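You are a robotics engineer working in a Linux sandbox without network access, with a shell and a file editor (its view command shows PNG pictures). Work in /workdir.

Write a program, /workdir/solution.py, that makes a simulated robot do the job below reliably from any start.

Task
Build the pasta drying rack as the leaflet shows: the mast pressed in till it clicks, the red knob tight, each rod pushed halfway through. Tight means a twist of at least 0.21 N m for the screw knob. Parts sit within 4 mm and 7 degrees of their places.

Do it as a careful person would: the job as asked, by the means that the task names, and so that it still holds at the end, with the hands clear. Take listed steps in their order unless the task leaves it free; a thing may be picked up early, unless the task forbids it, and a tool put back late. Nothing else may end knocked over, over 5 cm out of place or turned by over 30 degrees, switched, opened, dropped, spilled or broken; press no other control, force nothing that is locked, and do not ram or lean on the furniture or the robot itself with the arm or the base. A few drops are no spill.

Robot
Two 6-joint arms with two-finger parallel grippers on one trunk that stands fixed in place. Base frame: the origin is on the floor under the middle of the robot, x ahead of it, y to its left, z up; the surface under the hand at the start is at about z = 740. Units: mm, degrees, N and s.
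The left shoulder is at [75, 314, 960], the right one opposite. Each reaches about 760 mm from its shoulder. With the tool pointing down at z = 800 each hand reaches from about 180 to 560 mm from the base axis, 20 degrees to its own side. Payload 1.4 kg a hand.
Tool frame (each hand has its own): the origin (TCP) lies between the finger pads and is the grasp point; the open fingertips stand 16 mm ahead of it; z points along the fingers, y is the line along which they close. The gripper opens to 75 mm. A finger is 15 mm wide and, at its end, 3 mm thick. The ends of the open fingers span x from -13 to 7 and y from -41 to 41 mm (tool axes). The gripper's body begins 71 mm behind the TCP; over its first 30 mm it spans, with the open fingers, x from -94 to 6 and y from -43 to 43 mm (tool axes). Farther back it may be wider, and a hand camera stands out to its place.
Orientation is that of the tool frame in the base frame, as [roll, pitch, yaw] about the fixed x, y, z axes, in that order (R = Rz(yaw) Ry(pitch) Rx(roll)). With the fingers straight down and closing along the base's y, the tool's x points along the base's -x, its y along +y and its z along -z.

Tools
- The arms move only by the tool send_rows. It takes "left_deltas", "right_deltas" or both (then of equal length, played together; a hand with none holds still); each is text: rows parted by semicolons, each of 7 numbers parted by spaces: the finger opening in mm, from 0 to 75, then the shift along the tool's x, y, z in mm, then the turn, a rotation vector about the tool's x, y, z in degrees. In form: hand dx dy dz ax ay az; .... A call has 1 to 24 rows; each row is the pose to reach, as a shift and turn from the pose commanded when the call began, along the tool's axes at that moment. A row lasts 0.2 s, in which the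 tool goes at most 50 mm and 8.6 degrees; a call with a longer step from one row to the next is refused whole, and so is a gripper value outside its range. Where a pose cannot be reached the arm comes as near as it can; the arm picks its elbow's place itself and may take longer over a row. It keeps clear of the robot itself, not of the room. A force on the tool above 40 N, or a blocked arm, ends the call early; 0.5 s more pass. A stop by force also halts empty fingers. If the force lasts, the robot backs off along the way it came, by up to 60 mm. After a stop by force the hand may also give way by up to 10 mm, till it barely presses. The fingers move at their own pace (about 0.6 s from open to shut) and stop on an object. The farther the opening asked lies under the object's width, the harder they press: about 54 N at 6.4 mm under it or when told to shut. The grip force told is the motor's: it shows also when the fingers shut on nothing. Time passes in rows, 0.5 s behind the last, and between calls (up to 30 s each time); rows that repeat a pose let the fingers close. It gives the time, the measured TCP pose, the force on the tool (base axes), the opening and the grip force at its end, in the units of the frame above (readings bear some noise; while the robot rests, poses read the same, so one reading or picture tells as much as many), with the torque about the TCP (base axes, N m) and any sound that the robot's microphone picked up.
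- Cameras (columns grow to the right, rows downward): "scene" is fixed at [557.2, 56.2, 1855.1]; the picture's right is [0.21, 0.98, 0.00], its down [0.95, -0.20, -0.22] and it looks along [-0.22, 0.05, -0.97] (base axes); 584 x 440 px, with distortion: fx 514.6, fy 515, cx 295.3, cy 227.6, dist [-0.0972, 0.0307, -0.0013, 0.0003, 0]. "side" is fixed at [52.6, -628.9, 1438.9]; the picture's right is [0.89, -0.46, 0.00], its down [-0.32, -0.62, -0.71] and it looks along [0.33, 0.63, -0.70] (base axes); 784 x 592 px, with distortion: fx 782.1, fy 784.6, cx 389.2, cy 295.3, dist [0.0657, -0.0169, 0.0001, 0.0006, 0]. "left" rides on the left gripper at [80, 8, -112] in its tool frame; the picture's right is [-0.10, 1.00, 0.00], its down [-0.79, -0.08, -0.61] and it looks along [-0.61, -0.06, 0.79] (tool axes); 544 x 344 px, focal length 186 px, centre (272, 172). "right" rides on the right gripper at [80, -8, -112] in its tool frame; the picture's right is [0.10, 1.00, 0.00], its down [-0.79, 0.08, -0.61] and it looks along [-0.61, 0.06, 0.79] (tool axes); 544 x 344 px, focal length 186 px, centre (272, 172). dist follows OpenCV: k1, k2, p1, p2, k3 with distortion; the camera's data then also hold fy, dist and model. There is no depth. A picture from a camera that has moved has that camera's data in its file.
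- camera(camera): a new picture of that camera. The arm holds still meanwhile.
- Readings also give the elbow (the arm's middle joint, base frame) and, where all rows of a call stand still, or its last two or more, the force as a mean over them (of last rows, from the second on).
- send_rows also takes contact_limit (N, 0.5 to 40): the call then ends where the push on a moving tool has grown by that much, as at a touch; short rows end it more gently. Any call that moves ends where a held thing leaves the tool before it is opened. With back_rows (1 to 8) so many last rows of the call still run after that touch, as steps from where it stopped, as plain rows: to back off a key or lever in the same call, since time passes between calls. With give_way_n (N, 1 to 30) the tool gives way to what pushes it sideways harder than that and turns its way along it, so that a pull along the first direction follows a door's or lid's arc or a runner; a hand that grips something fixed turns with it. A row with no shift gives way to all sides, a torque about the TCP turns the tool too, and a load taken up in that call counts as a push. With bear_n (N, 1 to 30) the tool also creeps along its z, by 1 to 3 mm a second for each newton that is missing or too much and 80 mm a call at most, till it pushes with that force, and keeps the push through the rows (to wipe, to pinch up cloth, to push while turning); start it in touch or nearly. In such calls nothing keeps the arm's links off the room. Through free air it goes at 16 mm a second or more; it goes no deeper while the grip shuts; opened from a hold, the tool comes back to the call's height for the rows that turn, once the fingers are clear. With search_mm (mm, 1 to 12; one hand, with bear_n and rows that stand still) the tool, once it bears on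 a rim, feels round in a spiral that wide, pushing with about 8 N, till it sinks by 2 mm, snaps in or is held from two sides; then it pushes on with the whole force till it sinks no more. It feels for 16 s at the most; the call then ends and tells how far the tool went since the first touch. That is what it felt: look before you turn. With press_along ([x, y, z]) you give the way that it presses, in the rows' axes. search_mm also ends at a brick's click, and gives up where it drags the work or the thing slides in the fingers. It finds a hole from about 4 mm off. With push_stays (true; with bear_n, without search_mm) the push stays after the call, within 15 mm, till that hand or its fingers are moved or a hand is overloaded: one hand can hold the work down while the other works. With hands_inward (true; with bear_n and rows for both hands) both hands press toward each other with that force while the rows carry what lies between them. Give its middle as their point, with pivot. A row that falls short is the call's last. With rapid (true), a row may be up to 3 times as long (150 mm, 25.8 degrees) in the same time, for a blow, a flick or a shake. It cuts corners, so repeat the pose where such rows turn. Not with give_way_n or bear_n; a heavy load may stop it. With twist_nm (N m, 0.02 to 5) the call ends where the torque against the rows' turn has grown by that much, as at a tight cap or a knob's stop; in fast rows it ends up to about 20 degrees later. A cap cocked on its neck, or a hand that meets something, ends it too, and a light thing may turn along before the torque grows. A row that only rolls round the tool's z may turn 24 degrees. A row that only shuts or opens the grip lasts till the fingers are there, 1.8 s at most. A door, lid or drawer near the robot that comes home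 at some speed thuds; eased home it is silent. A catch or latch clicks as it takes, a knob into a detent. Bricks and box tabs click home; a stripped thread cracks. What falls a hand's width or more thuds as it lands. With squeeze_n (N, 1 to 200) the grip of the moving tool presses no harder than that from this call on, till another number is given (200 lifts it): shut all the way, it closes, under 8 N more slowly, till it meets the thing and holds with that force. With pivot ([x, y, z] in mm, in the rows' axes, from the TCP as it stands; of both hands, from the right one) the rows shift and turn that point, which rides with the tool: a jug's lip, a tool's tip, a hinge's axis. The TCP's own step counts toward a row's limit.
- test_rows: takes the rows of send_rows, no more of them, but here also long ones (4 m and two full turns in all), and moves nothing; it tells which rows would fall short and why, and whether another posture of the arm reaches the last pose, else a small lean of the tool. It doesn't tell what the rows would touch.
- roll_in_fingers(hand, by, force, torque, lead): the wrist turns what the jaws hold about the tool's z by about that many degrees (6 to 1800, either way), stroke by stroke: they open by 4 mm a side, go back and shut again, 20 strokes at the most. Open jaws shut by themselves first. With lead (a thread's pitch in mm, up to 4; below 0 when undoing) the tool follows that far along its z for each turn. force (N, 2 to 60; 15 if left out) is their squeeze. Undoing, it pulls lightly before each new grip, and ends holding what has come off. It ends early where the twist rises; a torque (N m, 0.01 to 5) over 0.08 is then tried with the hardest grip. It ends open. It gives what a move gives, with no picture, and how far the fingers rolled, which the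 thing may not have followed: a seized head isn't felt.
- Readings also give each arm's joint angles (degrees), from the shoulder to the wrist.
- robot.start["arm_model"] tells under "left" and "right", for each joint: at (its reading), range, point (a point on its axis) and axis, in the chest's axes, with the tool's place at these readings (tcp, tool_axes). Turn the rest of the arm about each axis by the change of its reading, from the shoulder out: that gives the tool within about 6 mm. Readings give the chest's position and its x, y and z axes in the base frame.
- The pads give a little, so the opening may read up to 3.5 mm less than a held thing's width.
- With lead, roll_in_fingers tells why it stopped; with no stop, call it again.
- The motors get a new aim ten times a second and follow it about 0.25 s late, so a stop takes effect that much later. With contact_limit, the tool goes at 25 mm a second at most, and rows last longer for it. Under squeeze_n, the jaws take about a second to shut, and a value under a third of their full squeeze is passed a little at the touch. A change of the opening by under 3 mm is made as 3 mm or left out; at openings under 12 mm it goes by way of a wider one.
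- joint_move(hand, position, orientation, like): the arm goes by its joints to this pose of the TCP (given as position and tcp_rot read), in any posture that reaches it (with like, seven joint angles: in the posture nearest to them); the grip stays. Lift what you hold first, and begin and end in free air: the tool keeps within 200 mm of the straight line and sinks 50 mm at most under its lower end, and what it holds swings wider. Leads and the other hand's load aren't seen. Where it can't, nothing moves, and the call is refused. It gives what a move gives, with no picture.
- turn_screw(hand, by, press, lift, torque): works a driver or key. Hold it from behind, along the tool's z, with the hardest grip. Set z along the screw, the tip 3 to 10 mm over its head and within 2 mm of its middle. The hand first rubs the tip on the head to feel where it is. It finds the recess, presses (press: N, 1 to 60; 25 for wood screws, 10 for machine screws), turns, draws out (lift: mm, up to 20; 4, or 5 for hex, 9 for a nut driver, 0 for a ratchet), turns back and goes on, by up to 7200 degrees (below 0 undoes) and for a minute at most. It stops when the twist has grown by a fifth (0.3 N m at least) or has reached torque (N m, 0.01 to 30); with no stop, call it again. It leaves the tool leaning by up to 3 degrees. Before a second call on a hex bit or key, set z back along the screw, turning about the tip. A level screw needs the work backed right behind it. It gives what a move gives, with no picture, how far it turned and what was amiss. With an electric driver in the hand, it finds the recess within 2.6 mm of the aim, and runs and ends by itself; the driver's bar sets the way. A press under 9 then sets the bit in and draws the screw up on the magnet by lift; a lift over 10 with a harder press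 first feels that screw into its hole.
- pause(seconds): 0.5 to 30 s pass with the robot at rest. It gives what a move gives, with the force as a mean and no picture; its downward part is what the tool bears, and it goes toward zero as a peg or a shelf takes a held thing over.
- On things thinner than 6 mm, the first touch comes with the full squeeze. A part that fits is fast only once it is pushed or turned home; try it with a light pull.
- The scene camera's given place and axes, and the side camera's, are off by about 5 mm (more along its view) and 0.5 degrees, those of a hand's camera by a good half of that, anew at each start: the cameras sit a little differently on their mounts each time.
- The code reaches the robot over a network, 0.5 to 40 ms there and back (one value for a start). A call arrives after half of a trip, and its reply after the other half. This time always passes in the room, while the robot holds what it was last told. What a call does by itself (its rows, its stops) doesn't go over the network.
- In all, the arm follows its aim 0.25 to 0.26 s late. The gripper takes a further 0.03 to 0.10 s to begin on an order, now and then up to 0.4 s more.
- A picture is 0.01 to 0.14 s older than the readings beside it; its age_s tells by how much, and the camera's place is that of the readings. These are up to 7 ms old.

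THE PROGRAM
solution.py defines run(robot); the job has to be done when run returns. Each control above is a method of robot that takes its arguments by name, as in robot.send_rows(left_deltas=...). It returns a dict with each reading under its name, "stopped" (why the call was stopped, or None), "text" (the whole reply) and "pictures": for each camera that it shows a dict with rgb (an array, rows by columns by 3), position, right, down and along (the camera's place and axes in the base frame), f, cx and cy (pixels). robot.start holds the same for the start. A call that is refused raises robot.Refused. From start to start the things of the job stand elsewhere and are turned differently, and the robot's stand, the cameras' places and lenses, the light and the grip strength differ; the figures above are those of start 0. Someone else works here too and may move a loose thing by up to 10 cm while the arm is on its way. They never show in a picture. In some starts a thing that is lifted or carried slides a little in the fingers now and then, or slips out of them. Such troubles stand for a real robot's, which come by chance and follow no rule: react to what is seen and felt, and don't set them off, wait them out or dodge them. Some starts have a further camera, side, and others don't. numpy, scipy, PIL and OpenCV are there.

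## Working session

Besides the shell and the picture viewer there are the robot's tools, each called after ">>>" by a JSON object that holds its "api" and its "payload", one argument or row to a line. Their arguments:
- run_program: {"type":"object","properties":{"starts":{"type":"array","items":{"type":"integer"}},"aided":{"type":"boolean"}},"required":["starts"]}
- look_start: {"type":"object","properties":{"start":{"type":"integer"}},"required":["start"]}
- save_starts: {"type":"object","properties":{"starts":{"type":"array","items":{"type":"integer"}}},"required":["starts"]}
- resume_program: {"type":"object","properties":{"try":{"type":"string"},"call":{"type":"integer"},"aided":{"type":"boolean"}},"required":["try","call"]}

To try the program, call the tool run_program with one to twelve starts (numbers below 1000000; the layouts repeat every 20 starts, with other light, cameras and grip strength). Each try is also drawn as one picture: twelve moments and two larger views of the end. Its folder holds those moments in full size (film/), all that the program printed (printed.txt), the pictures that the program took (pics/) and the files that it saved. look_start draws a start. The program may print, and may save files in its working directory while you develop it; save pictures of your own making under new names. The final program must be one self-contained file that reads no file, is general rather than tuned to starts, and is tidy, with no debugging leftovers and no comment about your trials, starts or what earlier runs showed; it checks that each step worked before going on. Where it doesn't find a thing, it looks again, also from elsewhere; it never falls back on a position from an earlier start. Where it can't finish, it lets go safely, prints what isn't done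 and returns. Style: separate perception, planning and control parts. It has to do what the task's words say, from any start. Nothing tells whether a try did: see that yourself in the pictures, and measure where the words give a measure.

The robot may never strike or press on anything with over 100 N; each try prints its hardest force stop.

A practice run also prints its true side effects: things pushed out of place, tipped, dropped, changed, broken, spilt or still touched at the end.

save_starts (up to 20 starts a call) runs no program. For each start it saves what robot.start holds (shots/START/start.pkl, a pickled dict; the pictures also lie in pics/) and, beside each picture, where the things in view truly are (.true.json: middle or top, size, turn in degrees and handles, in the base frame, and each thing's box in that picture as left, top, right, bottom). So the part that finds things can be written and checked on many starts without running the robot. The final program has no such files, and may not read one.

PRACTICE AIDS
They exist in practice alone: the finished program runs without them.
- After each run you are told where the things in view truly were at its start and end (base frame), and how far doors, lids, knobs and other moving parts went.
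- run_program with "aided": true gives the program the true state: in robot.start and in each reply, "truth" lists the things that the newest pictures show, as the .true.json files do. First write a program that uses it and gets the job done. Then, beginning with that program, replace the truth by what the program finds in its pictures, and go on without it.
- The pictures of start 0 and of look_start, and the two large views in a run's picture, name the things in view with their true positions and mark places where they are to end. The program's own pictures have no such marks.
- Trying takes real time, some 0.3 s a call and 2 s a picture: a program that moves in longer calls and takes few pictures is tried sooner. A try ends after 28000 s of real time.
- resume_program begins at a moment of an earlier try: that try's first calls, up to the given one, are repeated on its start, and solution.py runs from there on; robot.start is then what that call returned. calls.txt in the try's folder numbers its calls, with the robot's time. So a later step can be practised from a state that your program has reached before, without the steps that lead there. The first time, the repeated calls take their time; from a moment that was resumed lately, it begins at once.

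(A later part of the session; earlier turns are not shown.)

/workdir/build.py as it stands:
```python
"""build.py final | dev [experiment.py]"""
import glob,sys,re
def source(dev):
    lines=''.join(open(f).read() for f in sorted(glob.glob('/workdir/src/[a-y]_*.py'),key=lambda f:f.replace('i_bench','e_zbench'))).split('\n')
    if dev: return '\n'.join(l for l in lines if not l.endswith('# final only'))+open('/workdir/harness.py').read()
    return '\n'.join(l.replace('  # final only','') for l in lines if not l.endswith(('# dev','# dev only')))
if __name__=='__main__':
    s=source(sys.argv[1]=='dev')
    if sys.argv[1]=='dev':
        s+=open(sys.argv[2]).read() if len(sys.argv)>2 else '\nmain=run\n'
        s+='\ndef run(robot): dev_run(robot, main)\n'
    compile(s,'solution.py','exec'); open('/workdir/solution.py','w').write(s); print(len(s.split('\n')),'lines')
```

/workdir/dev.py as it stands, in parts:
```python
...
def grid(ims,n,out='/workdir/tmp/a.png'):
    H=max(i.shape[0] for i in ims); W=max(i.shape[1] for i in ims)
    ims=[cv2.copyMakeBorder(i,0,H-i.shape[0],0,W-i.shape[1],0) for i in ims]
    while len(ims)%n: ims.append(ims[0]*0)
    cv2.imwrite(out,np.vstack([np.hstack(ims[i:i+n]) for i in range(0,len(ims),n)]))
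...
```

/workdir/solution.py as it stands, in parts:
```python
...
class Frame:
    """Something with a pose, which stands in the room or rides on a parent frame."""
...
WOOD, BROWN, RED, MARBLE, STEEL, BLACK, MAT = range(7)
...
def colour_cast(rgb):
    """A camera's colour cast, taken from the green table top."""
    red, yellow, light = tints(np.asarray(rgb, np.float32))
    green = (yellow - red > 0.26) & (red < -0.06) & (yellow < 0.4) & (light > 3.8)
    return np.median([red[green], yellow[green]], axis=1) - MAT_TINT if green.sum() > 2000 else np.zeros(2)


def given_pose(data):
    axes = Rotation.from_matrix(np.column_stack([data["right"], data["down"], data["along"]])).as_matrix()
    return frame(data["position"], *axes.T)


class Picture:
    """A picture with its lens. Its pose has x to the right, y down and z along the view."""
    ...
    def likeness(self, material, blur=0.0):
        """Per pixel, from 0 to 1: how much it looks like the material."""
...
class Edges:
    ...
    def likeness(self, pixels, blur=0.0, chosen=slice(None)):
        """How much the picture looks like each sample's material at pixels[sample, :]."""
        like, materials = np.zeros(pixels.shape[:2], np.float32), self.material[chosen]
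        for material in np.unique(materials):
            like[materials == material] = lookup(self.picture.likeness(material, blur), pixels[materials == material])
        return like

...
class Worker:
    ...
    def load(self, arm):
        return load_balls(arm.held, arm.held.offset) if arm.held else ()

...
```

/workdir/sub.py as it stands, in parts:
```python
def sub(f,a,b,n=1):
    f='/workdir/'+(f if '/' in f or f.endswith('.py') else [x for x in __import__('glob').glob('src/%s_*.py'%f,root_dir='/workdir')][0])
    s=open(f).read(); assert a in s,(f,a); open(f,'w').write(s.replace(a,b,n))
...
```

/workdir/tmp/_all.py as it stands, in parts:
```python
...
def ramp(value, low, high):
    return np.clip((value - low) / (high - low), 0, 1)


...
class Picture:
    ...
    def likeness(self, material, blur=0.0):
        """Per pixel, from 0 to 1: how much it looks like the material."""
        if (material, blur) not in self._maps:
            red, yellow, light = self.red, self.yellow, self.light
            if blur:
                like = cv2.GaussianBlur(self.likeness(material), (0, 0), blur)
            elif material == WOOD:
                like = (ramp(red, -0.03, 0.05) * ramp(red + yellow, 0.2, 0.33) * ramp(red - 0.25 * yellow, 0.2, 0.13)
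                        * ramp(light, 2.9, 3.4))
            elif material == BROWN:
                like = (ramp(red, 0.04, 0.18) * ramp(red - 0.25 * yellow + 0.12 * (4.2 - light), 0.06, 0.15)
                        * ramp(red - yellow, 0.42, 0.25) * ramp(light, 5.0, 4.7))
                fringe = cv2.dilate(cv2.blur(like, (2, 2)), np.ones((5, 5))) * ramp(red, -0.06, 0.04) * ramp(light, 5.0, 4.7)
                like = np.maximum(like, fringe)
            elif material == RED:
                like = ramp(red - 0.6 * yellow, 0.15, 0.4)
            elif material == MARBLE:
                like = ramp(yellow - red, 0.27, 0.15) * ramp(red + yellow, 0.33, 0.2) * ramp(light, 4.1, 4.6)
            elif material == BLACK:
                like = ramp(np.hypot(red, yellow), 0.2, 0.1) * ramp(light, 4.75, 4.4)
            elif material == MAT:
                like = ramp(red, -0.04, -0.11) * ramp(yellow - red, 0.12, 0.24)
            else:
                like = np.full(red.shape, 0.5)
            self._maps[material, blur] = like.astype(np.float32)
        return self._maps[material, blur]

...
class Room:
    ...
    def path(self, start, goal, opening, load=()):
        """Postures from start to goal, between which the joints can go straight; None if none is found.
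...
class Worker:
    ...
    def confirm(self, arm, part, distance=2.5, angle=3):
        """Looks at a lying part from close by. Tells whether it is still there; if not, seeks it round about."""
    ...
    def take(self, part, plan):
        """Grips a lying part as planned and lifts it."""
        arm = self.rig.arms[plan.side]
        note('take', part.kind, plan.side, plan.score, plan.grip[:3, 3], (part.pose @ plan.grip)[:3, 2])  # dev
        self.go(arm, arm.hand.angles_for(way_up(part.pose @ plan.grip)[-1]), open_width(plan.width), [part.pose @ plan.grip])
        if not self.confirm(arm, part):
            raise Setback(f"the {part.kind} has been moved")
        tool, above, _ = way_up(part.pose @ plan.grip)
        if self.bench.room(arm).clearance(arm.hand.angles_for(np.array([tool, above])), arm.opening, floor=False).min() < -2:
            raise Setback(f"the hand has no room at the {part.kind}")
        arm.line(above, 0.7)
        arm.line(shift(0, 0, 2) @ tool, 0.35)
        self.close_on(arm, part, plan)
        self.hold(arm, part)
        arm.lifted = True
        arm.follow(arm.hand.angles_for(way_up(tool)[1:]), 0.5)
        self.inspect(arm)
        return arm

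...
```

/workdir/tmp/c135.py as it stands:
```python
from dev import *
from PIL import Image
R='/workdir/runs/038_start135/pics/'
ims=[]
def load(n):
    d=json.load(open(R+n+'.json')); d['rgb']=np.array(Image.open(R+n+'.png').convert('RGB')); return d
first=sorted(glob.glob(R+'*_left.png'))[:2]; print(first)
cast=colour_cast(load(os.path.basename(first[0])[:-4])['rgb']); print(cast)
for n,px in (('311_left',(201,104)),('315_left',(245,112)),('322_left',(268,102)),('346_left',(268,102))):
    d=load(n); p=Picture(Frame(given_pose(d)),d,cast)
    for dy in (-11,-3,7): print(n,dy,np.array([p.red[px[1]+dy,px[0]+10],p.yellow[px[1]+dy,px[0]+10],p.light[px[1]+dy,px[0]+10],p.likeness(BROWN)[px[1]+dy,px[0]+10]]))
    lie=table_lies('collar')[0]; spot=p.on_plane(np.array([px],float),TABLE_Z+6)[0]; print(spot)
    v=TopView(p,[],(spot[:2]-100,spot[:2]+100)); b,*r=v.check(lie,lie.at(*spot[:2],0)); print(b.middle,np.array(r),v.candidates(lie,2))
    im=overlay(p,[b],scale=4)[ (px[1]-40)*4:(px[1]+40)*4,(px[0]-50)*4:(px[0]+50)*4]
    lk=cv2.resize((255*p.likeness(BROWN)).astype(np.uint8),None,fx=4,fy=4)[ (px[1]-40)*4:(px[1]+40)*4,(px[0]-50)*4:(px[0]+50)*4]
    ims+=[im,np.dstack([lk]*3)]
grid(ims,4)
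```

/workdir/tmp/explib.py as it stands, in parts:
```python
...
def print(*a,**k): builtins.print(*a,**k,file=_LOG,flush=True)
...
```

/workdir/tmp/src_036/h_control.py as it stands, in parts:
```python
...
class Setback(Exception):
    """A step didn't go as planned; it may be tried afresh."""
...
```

View /workdir/tmp/a.png

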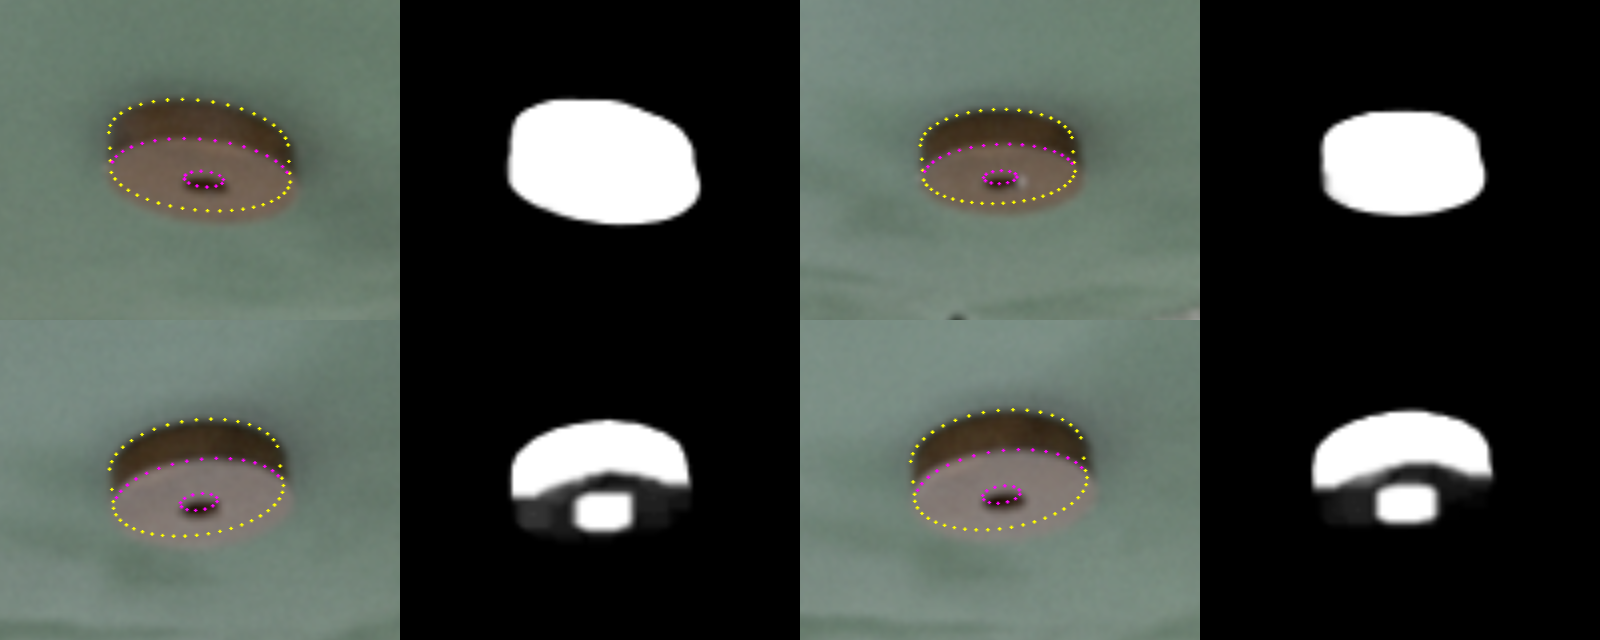

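```bash
cd /workdir; for d in runs/038_* runs/036_*; do echo $d $(stat -c %w $d | cut -c12-19) $(stat -c %y $d/pics/000_scene.png | cut -c12-19) $(stat -c %y $d/film.png | cut -c12-19) $(wc -l < $d/calls.txt); done; uptime; grep -n "def travel" -A4 src/*.py
cat > tmp/ed44.py <<'E'
import sys; sys.path.insert(0,'/workdir')
from sub import *
sub('d','''                like = np.maximum(like, fringe)
''','''                sheen = (cv2.dilate(cv2.erode(like, np.ones((3, 3))), np.ones((41, 41))) * ramp(red, 0.05, 0.1)
                         * ramp(red - yellow, -0.02, 0.03) * ramp(red - yellow, 0.22, 0.15) * ramp(light, 4.2, 4.4) * ramp(light, 5.0, 4.8))
                like = np.max([like, fringe, sheen], axis=0)
''')
sub('j','''        if not self.confirm(arm, part):
            raise Setback(f"the {part.kind} has been moved")
        tool, above, _ = way_up''','''        if not self.confirm(arm, part):
            if part not in self.bench.lies:  # It may only show badly from here, so the next try comes from elsewhere.
                arm.hand.barred.append(arm.hand.angles)
            raise Setback(f"the {part.kind} isn't seen where it was")
        tool, above, _ = way_up''')
E
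cp -r src tmp/src_038; python3 tmp/ed44.py; ./py tmp/c135.py | grep -v "^\[5[0-9.]* [-0-9.]* 746"; sed -n 104,118p src/h_control.py; grep -n "^def best_plan" -A22 src/g_grasps.py; ls tmp/*.py | tr '\n' ' ' | cut -c1-1500
```

```text
runs/038_start110 03:05:10 00:00:00 00:00:00 2024
runs/038_start111 03:05:07 00:00:00 00:00:00 848
runs/038_start116 03:05:47 00:00:00 00:00:00 750
runs/038_start129 03:05:06 00:00:00 00:00:00 1199
runs/038_start135 03:05:11 00:00:00 00:00:00 315
runs/036_start101 23:30:46 00:00:00 00:00:00 1120
runs/036_start102 23:31:23 00:00:00 00:00:00 1679
runs/036_start105 23:31:17 00:00:00 00:00:00 2053
runs/036_start106 23:30:08 00:00:00 00:00:00 1431
runs/036_start108 23:30:04 00:00:00 00:00:00 953
runs/036_start109 23:30:07 00:00:00 00:00:00 770
runs/036_start112 23:30:39 00:00:00 00:00:00 2488
runs/036_start113 23:31:30 00:00:00 00:00:00 975
runs/036_start114 23:30:05 00:00:00 00:00:00 790
runs/036_start115 23:31:21 00:00:00 00:00:00 458
runs/036_start98 23:30:43 00:00:00 00:00:00 832
runs/036_start99 23:30:36 00:00:00 00:00:00 763
 05:00:50 up 21:49,  0 users,  load average: 0.24, 0.09, 0.02
src/f_room.py:166:def travel(a, b):
src/f_room.py-167-    """About how far (mm) the farthest bit of the arm goes between two postures."""
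src/f_room.py-168-    return np.linalg.norm((a - b) * (8, 8, 7, 5, 4, 3), axis=-1)
['/workdir/runs/038_start135/pics/000_left.png', '/workdir/runs/038_start135/pics/007_left.png']
[-0.03 -0.00]
311_left -11 [0.26 0.39 3.50 1.00]
311_left -3 [0.28 0.24 4.20 1.00]
311_left 7 [0.24 0.20 4.34 1.00]
[568.43 39.72 744.54] [0.59 0.75 0.59] [(np.float64(0.7584971189498901), np.float64(571.199939386169), np.float64(37.1363501789248), np.float64(0.0))]
315_left -11 [0.10 0.27 3.75 1.00]
315_left -3 [0.28 0.26 3.95 1.00]
315_left 7 [0.23 0.21 4.34 1.00]
[561.05 -4.37 744.54] [0.59 0.83 0.60] [(np.float64(0.7768287658691406), np.float64(565.204410221731), np.float64(-8.739528035357097), np.float64(0.0))]
322_left -11 [0.35 0.51 3.12 1.00]
322_left -3 [0.13 0.06 4.52 1.00]
322_left 7 [0.13 0.06 4.61 1.00]
[553.83 -7.00 744.53] [0.57 0.58 0.62] [(np.float64(0.9904015064239502), np.float64(553.266249486013), np.float64(-10.090591493698327), np.float64(0.0))]
346_left -11 [0.38 0.47 3.26 1.00]
346_left -3 [0.13 0.06 4.58 1.00]
346_left 7 [0.12 0.06 4.63 1.00]
[553.34 -6.34 744.52] [0.55 0.42 0.62] [(np.float64(0.9867608547210693), np.float64(552.8734266283501), np.float64(-10.140726149469629), np.float64(0.0))]
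        for chunk in np.array_split(aims, -(-len(aims) // 24)):
            local = inverse(links(self.aim)[6]) @ links(chunk)[:, 6]
            rows = np.hstack([local[:, :3, 3], Rotation.from_matrix(local[:, :3, :3]).as_rotvec(degrees=True)])
            text = ";".join(f"{self.opening:.1f} " + " ".join(f"{value:.4f}" for value in row) for row in rows)
            self.aim = chunk[-1]
            reply = self.rig.call("send_rows", **{self.side + "_deltas": text}, **options)
            if reply["stopped"] or any("out of reach" in key for key in reply):
                for arm in self.rig.arms.values():
                    arm.anchor()
                if not reply["stopped"]:
                    self.hand.barred.append(self.hand.angles)
                    raise Setback("out of reach")
                raise (Slipped if self.dropped else Stopped)(str(reply["stopped"]))
        return reply

169:def best_plan(rooms, body, destination):
170-    """The best way, with either arm, to take a lying part to the destination in one go."""
171-    grips = grips_from_above(body)
172-    return best_of(best_delivery(room.without([body]), body, grips.rated(pick_merits(room, body.pose @ grips.poses, grips.widths)),
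173-                                 destination) for room in rooms)
174-
175-
176-def free_spots(table, bodies):
177-    """Places on the table that have some room round them."""
178-    low, high = np.maximum(table[0] + 50, (230, -500)), np.minimum(table[1] - 50, (640, 560))
179-    spots = np.stack(np.meshgrid(*(np.arange(a, b, 40) for a, b in zip(low, high)), TABLE_Z + 8), -1).reshape(-1, 3)
180-    gaps = [solid.clearance(place(inverse(body.pose), spots)) for body in bodies if body.kind not in ("table", "walls")
181-            for solid in body.shape.solids]
182-    return spots[np.min(gaps, 0) > 45]
183-
184-
185-def inland(table, body, poses):
186-    """How far within the table's edges the body would lie at the poses."""
187-    corners = body.shape.corners @ np.swapaxes(poses[..., :2, :3], -1, -2) + poses[..., None, :2, 3]
188-    return np.minimum(corners - table[0], table[1] - corners).min((-2, -1))
189-
190-
191-def onward_offers(room, body, lie, spots, destination, table):
tmp/_all.py tmp/c135.py tmp/cal1.py tmp/col.py tmp/d1.py tmp/dims.py tmp/dims2.py tmp/dry.py tmp/e1.py tmp/e10.py tmp/e11.py tmp/e12.py tmp/e13.py tmp/e14.py tmp/e15.py tmp/e16.py tmp/e17.py tmp/e2.py tmp/e3.py tmp/e30.py tmp/e31.py tmp/e35.py tmp/e36.py tmp/e37.py tmp/e38.py tmp/e4.py tmp/e40.py tmp/e41.py tmp/e5.py tmp/e6.py tmp/e7.py tmp/e8.py tmp/e9.py tmp/ed1.py tmp/ed2.py tmp/ed3.py tmp/ed30.py tmp/ed31.py tmp/ed32.py tmp/ed33.py tmp/ed34.py tmp/ed35.py tmp/ed36.py tmp/ed37.py tmp/ed38.py tmp/ed39.py tmp/ed4.py tmp/ed40.py tmp/ed41.py tmp/ed42.py tmp/ed43.py tmp/ed44.py tmp/ed5.py tmp/ed6.py tmp/explib.py tmp/f1.py tmp/f2.py tmp/f20.py tmp/f21.py tmp/f22.py tmp/f23.py tmp/f24.py tmp/f3.py tmp/f4.py tmp/fake.py tmp/final_036.py tmp/final_038.py tmp/g1.py tmp/id1.py tmp/k1.py tmp/k2.py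 tmp/k3.py tmp/k4.py tmp/k5.py tmp/k6.py tmp/kin.py tmp/kin0.py tmp/kinlib.py tmp/kn.py tmp/kn2.py tmp/leaf.py tmp/leaf2.py tmp/mont.py tmp/old_parts.py tmp/old_vision.py tmp/p1.py tmp/p2.py tmp/p3.py tmp/p4.py tmp/p5.py tmp/p6.py tmp/p7.py tmp/p8.py tmp/q1.py tmp/q10.py tmp/q11.py tmp/q12.py tmp/q13.py tmp/q14.py tmp/q2.py tmp/q3.py tmp/q4.py tmp/q5.py tmp/q6.py tmp/q7.py tmp/q8.py tmp/q9.py tmp/r1.py tmp/r2.py tmp/r3.py tmp/r4.py tmp/r5.py tmp/rt.py tmp/st.py tmp/st2.py tmp/st3.py tmp/t1.py tmp/tq.py tmp/tq2.py tmp/tr.py tmp/v1.py tmp/v2.py tmp/v9.py tmp/x_aside.py tmp/x_foot.py tmp/x_knob.py tmp/x_knob2.py tmp/x_push.py tmp/x_push2.py tmp/x_right.py 
```

```bash
cd /workdir; sed -n '/^class Winder/,$p' src/k_mating.py; for d in runs/034_* runs/036_* runs/038_*; do echo -n "${d#runs/} $(tail -1 $d/calls.txt | cut -d' ' -f1,2) pics $(grep -c camera $d/calls.txt) | $(grep -c "doesn't hold" $d/printed.txt); "; echo; done
```

```text
class Winder:
    """Screws the knob down and up, stroke by stroke. The fitter keeps count of the degrees since the thread's start."""

    def __init__(self, fitter, foot, knob):
        self.fitter, self.bench, self.foot, self.knob, self.strokes = fitter, fitter.bench, foot, knob, 0
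        self.stroke = best_stroke(self.bench.rooms(), knob)
        if not self.stroke:
            raise Setback("the knob is out of reach")
        note('stroke', self.stroke.side, self.stroke.score, self.stroke.tilt, self.stroke.azimuths[[0, -1]])  # dev
        self.arm = fitter.rig.arms[self.stroke.side]

    @property
    def gap(self):
        return self.knob.offset[2, 3] - SEATS[-1]

    def reach(self):
        """Sets the open fingers round the knob."""
        arm, middle = self.arm, len(self.stroke.azimuths) // 2
        self.fitter.park(self.fitter.rig.other(arm))
        self.fitter.go(arm, arm.hand.angles_for(self.stroke.tools(self.knob)[middle] @ shift(0, 0, -30)), open_width(32))
        self.bench.observe(arm.side)
        arm.line(self.stroke.tools(self.knob)[middle])

    def let_go(self):
        self.arm.slacken()
        self.arm.set_opening(open_width(32))

    def look(self):
        """Measures the gap under the knob, and how far the rack has turned along."""
        self.let_go()
        before = self.foot.pose
        self.bench.unsettle(self.foot, 1, 1.5)
        self.bench.observe(self.arm.side)
        self.fitter.wound += difference(self.foot.pose, before)[5]
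        note('  gap', self.gap, 'wound', self.fitter.wound, spy(self))  # dev

    @contextlib.contextmanager
    def gripping(self, azimuths):
        """Takes the open fingers round to the first azimuth and shuts them. Gives the postures for the others, and counts the turn."""
        arm, knob, stroke = self.arm, self.knob, self.stroke
        self.strokes += 1
        if self.strokes % 3 == 0:
            self.look()
        arm.slacken()
        arm.opening = open_width(32)
        now = azimuths[0] + wrapped(heading(arm.hand.pose[:3, 2]) - azimuths[0])
        arm.follow(arm.hand.angles_for(stroke.tools(knob, np.linspace(now, azimuths[0], 14)[1:])), 1.1)
        tools = stroke.tools(knob, azimuths)
        arm.trim(tools[0], (0, 0, 8), (2, 2, 1.5, 3, 3, 3), tries=2)
        arm.set_opening(0)
        if not 27 < arm.hand.opening < 35:
            arm.set_opening(MAX_OPENING)
            raise Setback("the fingers missed the knob")
        before = arm.hand.pose
        try:
            yield arm.hand.angles_for(tools[1:])
        finally:
            turned = difference(before, arm.hand.pose)[5]
            self.fitter.wound += turned
            knob.offset = shift(0, 0, -PITCH * turned / 360) @ knob.offset
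            self.fitter.estimator.loosen(knob, (0, 0, 0.25, 0, 0, 0))

    def turn_briskly(self, azimuths):
        """One stroke in one go. Tells whether it went through without much of a twist."""
        with contextlib.suppress(Stopped), self.gripping(azimuths) as postures:
            self.arm.follow(postures, 1.1, free=False, twist_nm=0.3)
            return True
        self.look()
        return False

    def turn_slowly(self, way, span):
        """One stroke in steps, where the arm feels the twist best, up to the twist aimed at; way -1 undoes. Gives the twists."""
        azimuths, twists = self.stroke.azimuths, [0.0]
        middle = np.clip(bearing(self.arm.side, self.knob.middle), azimuths[-1] + 20, azimuths[0] - 20)
        with self.gripping(azimuths[np.abs(azimuths - middle) < span / 2 + 2][::way]) as postures:
            for angles in postures:
                self.arm.follow([angles], 0.4, free=False, rest=2)
                twists.append(way * self.fitter.rig.readings[self.arm.side + "_torque"][2] - IDLE_TWIST)
                if np.mean(twists[-2:]) > AIMED_TWIST:
                    break
        note('  twists', way, np.array(twists))  # dev
        return twists

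    def screw_down(self):
        """Turns the knob till the twist aimed at is felt, or till an ample twist rises no more."""
        free, ample = True, 0
        for _ in range(70):
            if self.gap > 0.45 and (free or self.gap > 1.2):
                free = self.turn_briskly(self.stroke.azimuths)
                continue
            twist = np.mean(self.turn_slowly(1, 56)[-2:])
            ample += twist > 1.4 * LEAST_TWIST
            if twist > AIMED_TWIST or ample > 1:
                return
        raise Setback("the knob doesn't come to its seat")

    def unscrew(self):
        """Undoes the knob past the start of its thread, so that it will take hold an eighth of a turn from where it did."""
        for _ in range(70):
            steps = round((self.fitter.wound + FRESH_START) / 4)
            if steps < 2:
                break
            self.turn_briskly(self.stroke.azimuths[::-1][:steps + 1])
        note('  unscrewed', self.fitter.wound, spy(self))  # dev
        self.fitter.wound = 0.0

    def tighten(self):
        """Draws the knob tight and tries it backwards; if it has only met a stop and comes loose, it is screwed on afresh.

        Gives the twist that it held against.
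        """
        self.reach()
        for failures in range(6):
            if failures and failures % 2 == 0:
                self.unscrew()
            self.screw_down()
            held = max(self.turn_slowly(-1, 8))
            if held > LEAST_TWIST:
                break
        self.screw_down()
        self.let_go()
        self.fitter.withdraw(self.arm)
        return held
034_start100 959 1364.8 pics 244 | 0; 
034_start103 820 1174.4 pics 216 | 0; 
034_start104 1104 1806.9 pics 212 | 0; 
034_start107 825 1266.2 pics 206 | 0; 
034_start86 873 1296.9 pics 214 | 0; 
034_start89 803 1212.2 pics 202 | 0; 
034_start90 1184 1918.2 pics 244 | 0; 
034_start91 902 1303.9 pics 229 | 0; 
034_start92 1190 1875.3 pics 221 | 0; 
034_start95 1223 1911.4 pics 257 | 0; 
034_start96 931 1296.2 pics 270 | 0; 
034_start97 801 1205.7 pics 197 | 0; 
036_start101 1120 1868.6 pics 212 | 0; 
036_start102 1679 2759.3 pics 237 | 0; 
036_start105 2053 3591.3 pics 281 | 1; 
036_start106 1431 2123.2 pics 252 | 0; 
036_start108 953 1281.7 pics 267 | 0; 
036_start109 770 954.5 pics 235 | 0; 
036_start112 2488 4360.5 pics 285 | 1; 
036_start113 975 1338.1 pics 256 | 0; 
036_start114 790 1159.0 pics 204 | 0; 
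036_start115 458 882.4 pics 190 | 0; 
036_start98 832 1204.2 pics 216 | 0; 
036_start99 763 1147.9 pics 201 | 0; 
038_start110 2024 3507.2 pics 257 | 1; 
038_start111 848 1303.7 pics 225 | 0; 
038_start116 750 1146.0 pics 205 | 0; 
038_start129 1199 1827.2 pics 249 | 0; 
038_start135 315 473.0 pics 88 | 0; 
```

```bash
cd /workdir; python3 - <<'E'
import re
for r in ('038_start110','038_start129','036_start112','036_start105','038_start116'):
    L=[l.split() for l in open(f'/workdir/runs/{r}/calls.txt') if re.match(r'\d',l)]
    T=float(L[-1][1]); s=''
    for k in range(0,int(T)+1,100):
        seg=[l for l in L if k<=float(l[1])<k+100]
        s+=f"{len(seg)}/{sum(l[3]=='camera' for l in seg)} "
    print(r,set(l[3] for l in L),s)
E
cat runs/036_start112/printed.txt runs/036_start105/printed.txt runs/036_start102/printed.txt | cut -c1-150; grep -h "DONE" runs/034_start9[0-3]/log.txt | cut -c1-60 | grep "knob\|collar\|see that"
```

```text
038_start110 {'send_rows', 'camera', 'joint_move'} 62/17 70/13 71/19 77/21 68/19 44/3 40/2 62/1 61/1 55/3 43/3 43/2 49/3 42/2 56/2 63/1 63/2 46/2 45/3 45/2 48/3 44/2 56/1 62/1 77/6 46/3 46/2 49/3 48/3 51/2 63/1 64/5 85/34 84/33 91/36 5/1 
038_start129 {'send_rows', 'camera', 'joint_move'} 62/17 74/16 73/20 77/20 93/31 47/3 48/2 65/2 72/3 41/2 43/3 49/3 45/2 48/3 74/15 92/34 90/35 82/28 24/10 
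036_start112 {'send_rows', 'camera', 'joint_move'} 68/17 72/16 72/18 79/20 80/20 49/7 44/3 57/1 63/1 62/3 42/2 45/3 49/3 44/2 58/2 62/1 62/1 57/3 42/2 44/3 43/2 46/3 52/1 64/2 70/4 56/3 45/3 45/2 51/3 47/2 62/2 63/1 64/1 48/3 43/3 48/3 40/2 45/3 61/1 61/11 83/34 84/33 65/17 51/18 
036_start105 {'send_rows', 'camera', 'joint_move'} 63/17 66/12 78/19 64/15 69/16 77/22 46/3 44/3 55/2 63/1 54/3 41/2 48/3 48/2 47/3 51/2 64/1 78/5 41/2 45/3 41/2 47/3 44/3 55/1 66/2 72/6 38/2 40/3 40/2 43/3 38/2 62/1 85/28 82/28 75/26 83/33 
038_start116 {'send_rows', 'camera', 'joint_move'} 60/17 57/12 72/18 63/18 66/19 45/3 42/2 66/6 81/32 74/28 79/31 45/19 
Setback at 'tighten the knob': the knob doesn't hold
The knob holds against a twist of 0.38 N m.
Setback at 'push rod 1 through the long block': no clear path to fold the arm
Setback at 'push rod 1 through the long block': no clear path to fold the arm
The rack is built.
Setback at 'put the short block on': stopped in row 6 (left hand): the held thing left the tool; the commanded pose is now the measured one
Setback at 'tighten the knob': the knob doesn't hold
The knob holds against a twist of 0.36 N m.
Setback at 'push rod 1 through the long block': no clear path to fold the arm
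Setback at 'push rod 1 through the long block': no clear path to fold the arm
The rack is built.
Setback at 'set the knob on': the knob sits badly in the fingers
The knob holds against a twist of 0.30 N m.
The rack is built.
 297  450.7 DONE put the collar on
 335  502.6 DONE set the knob on
 850 1527.5 DONE tighten the knob
1182 1916.5 DONE see that the rods are halfway through
 355  520.4 DONE put the collar on
 394  573.3 DONE set the knob on
 599  949.8 DONE tighten the knob
 900 1302.2 DONE see that the rods are halfway through
 318  457.1 DONE put the collar on
 354  506.0 DONE set the knob on
 909 1531.0 DONE tighten the knob
1188 1873.8 DONE see that the rods are halfway through
```

```bash
cd /workdir; cat > tmp/sh.py <<'E'
from dev import *
from PIL import Image
import random; random.seed(1)
fs=[f for f in glob.glob('/workdir/runs/03[68]_*/pics/*.png') if os.path.exists(f[:-4]+'.json')]; fs=random.sample(fs,900)
casts={}; out=[]
for f in fs:
    cam=f[:-4].split('_')[-1]; key=(os.path.dirname(f),cam)
    if key not in casts:
        z=key[0]+'/000_'+cam+'.png'; casts[key]=colour_cast(np.array(Image.open(z).convert('RGB')))
    d=json.load(open(f[:-4]+'.json')); d['rgb']=np.array(Image.open(f).convert('RGB'))
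    p=Picture(Frame(given_pose(d)),d,casts[key]); red,yellow,light=p.red,p.yellow,p.light
    like=(ramp(red, 0.04, 0.18) * ramp(red - 0.25 * yellow + 0.12 * (4.2 - light), 0.06, 0.15)* ramp(red - yellow, 0.42, 0.25) * ramp(light, 5.0, 4.7))
    old=np.maximum(like,cv2.dilate(cv2.blur(like, (2, 2)), np.ones((5, 5))) * ramp(red, -0.06, 0.04) * ramp(light, 5.0, 4.7))
    new=p.likeness(BROWN)-old>0.4
    out.append((int(new.sum()),f,d['rgb'],new) if new.sum()>15 else (int(new.sum()),f,None,None))
out.sort(key=lambda o:-o[0]); print([o[0] for o in out[:40]], sum(o[0]>15 for o in out))
ims=[]
for n,f,rgb,new in out[:18:2]:
    if rgb is None: continue
    im=rgb[:,:,::-1].copy(); im[new]=(255,255,0); ims.append(cv2.resize(im,(544,344)))
grid(ims,3)
E
./py tmp/sh.py & (python3 build.py dev >/dev/null; ./py tmp/dry.py 0 | cut -c1-60 | head -3; ./py tmp/dry.py 2 | grep -c "is built"); wait; python3 build.py final; awk 'length>140' solution.py | wc -l; cp solution.py tmp/final_039.py
```

```text
0 cpu 17 take mast l -11|-> l -7 |goal [350.00 20.00] -89 fr
    The knob holds against a twist of 0.50 N m.|take rod l -
    The rack is built.
[545, 470, 464, 429, 411, 399, 391, 384, 374, 367, 340, 328, 327, 318, 317, 312, 303, 302, 302, 291, 288, 283, 269, 244, 243, 234, 233, 230, 224, 211, 207, 206, 205, 203, 202, 199, 198, 197, 195, 194] 273
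1
3165 lines
0
```

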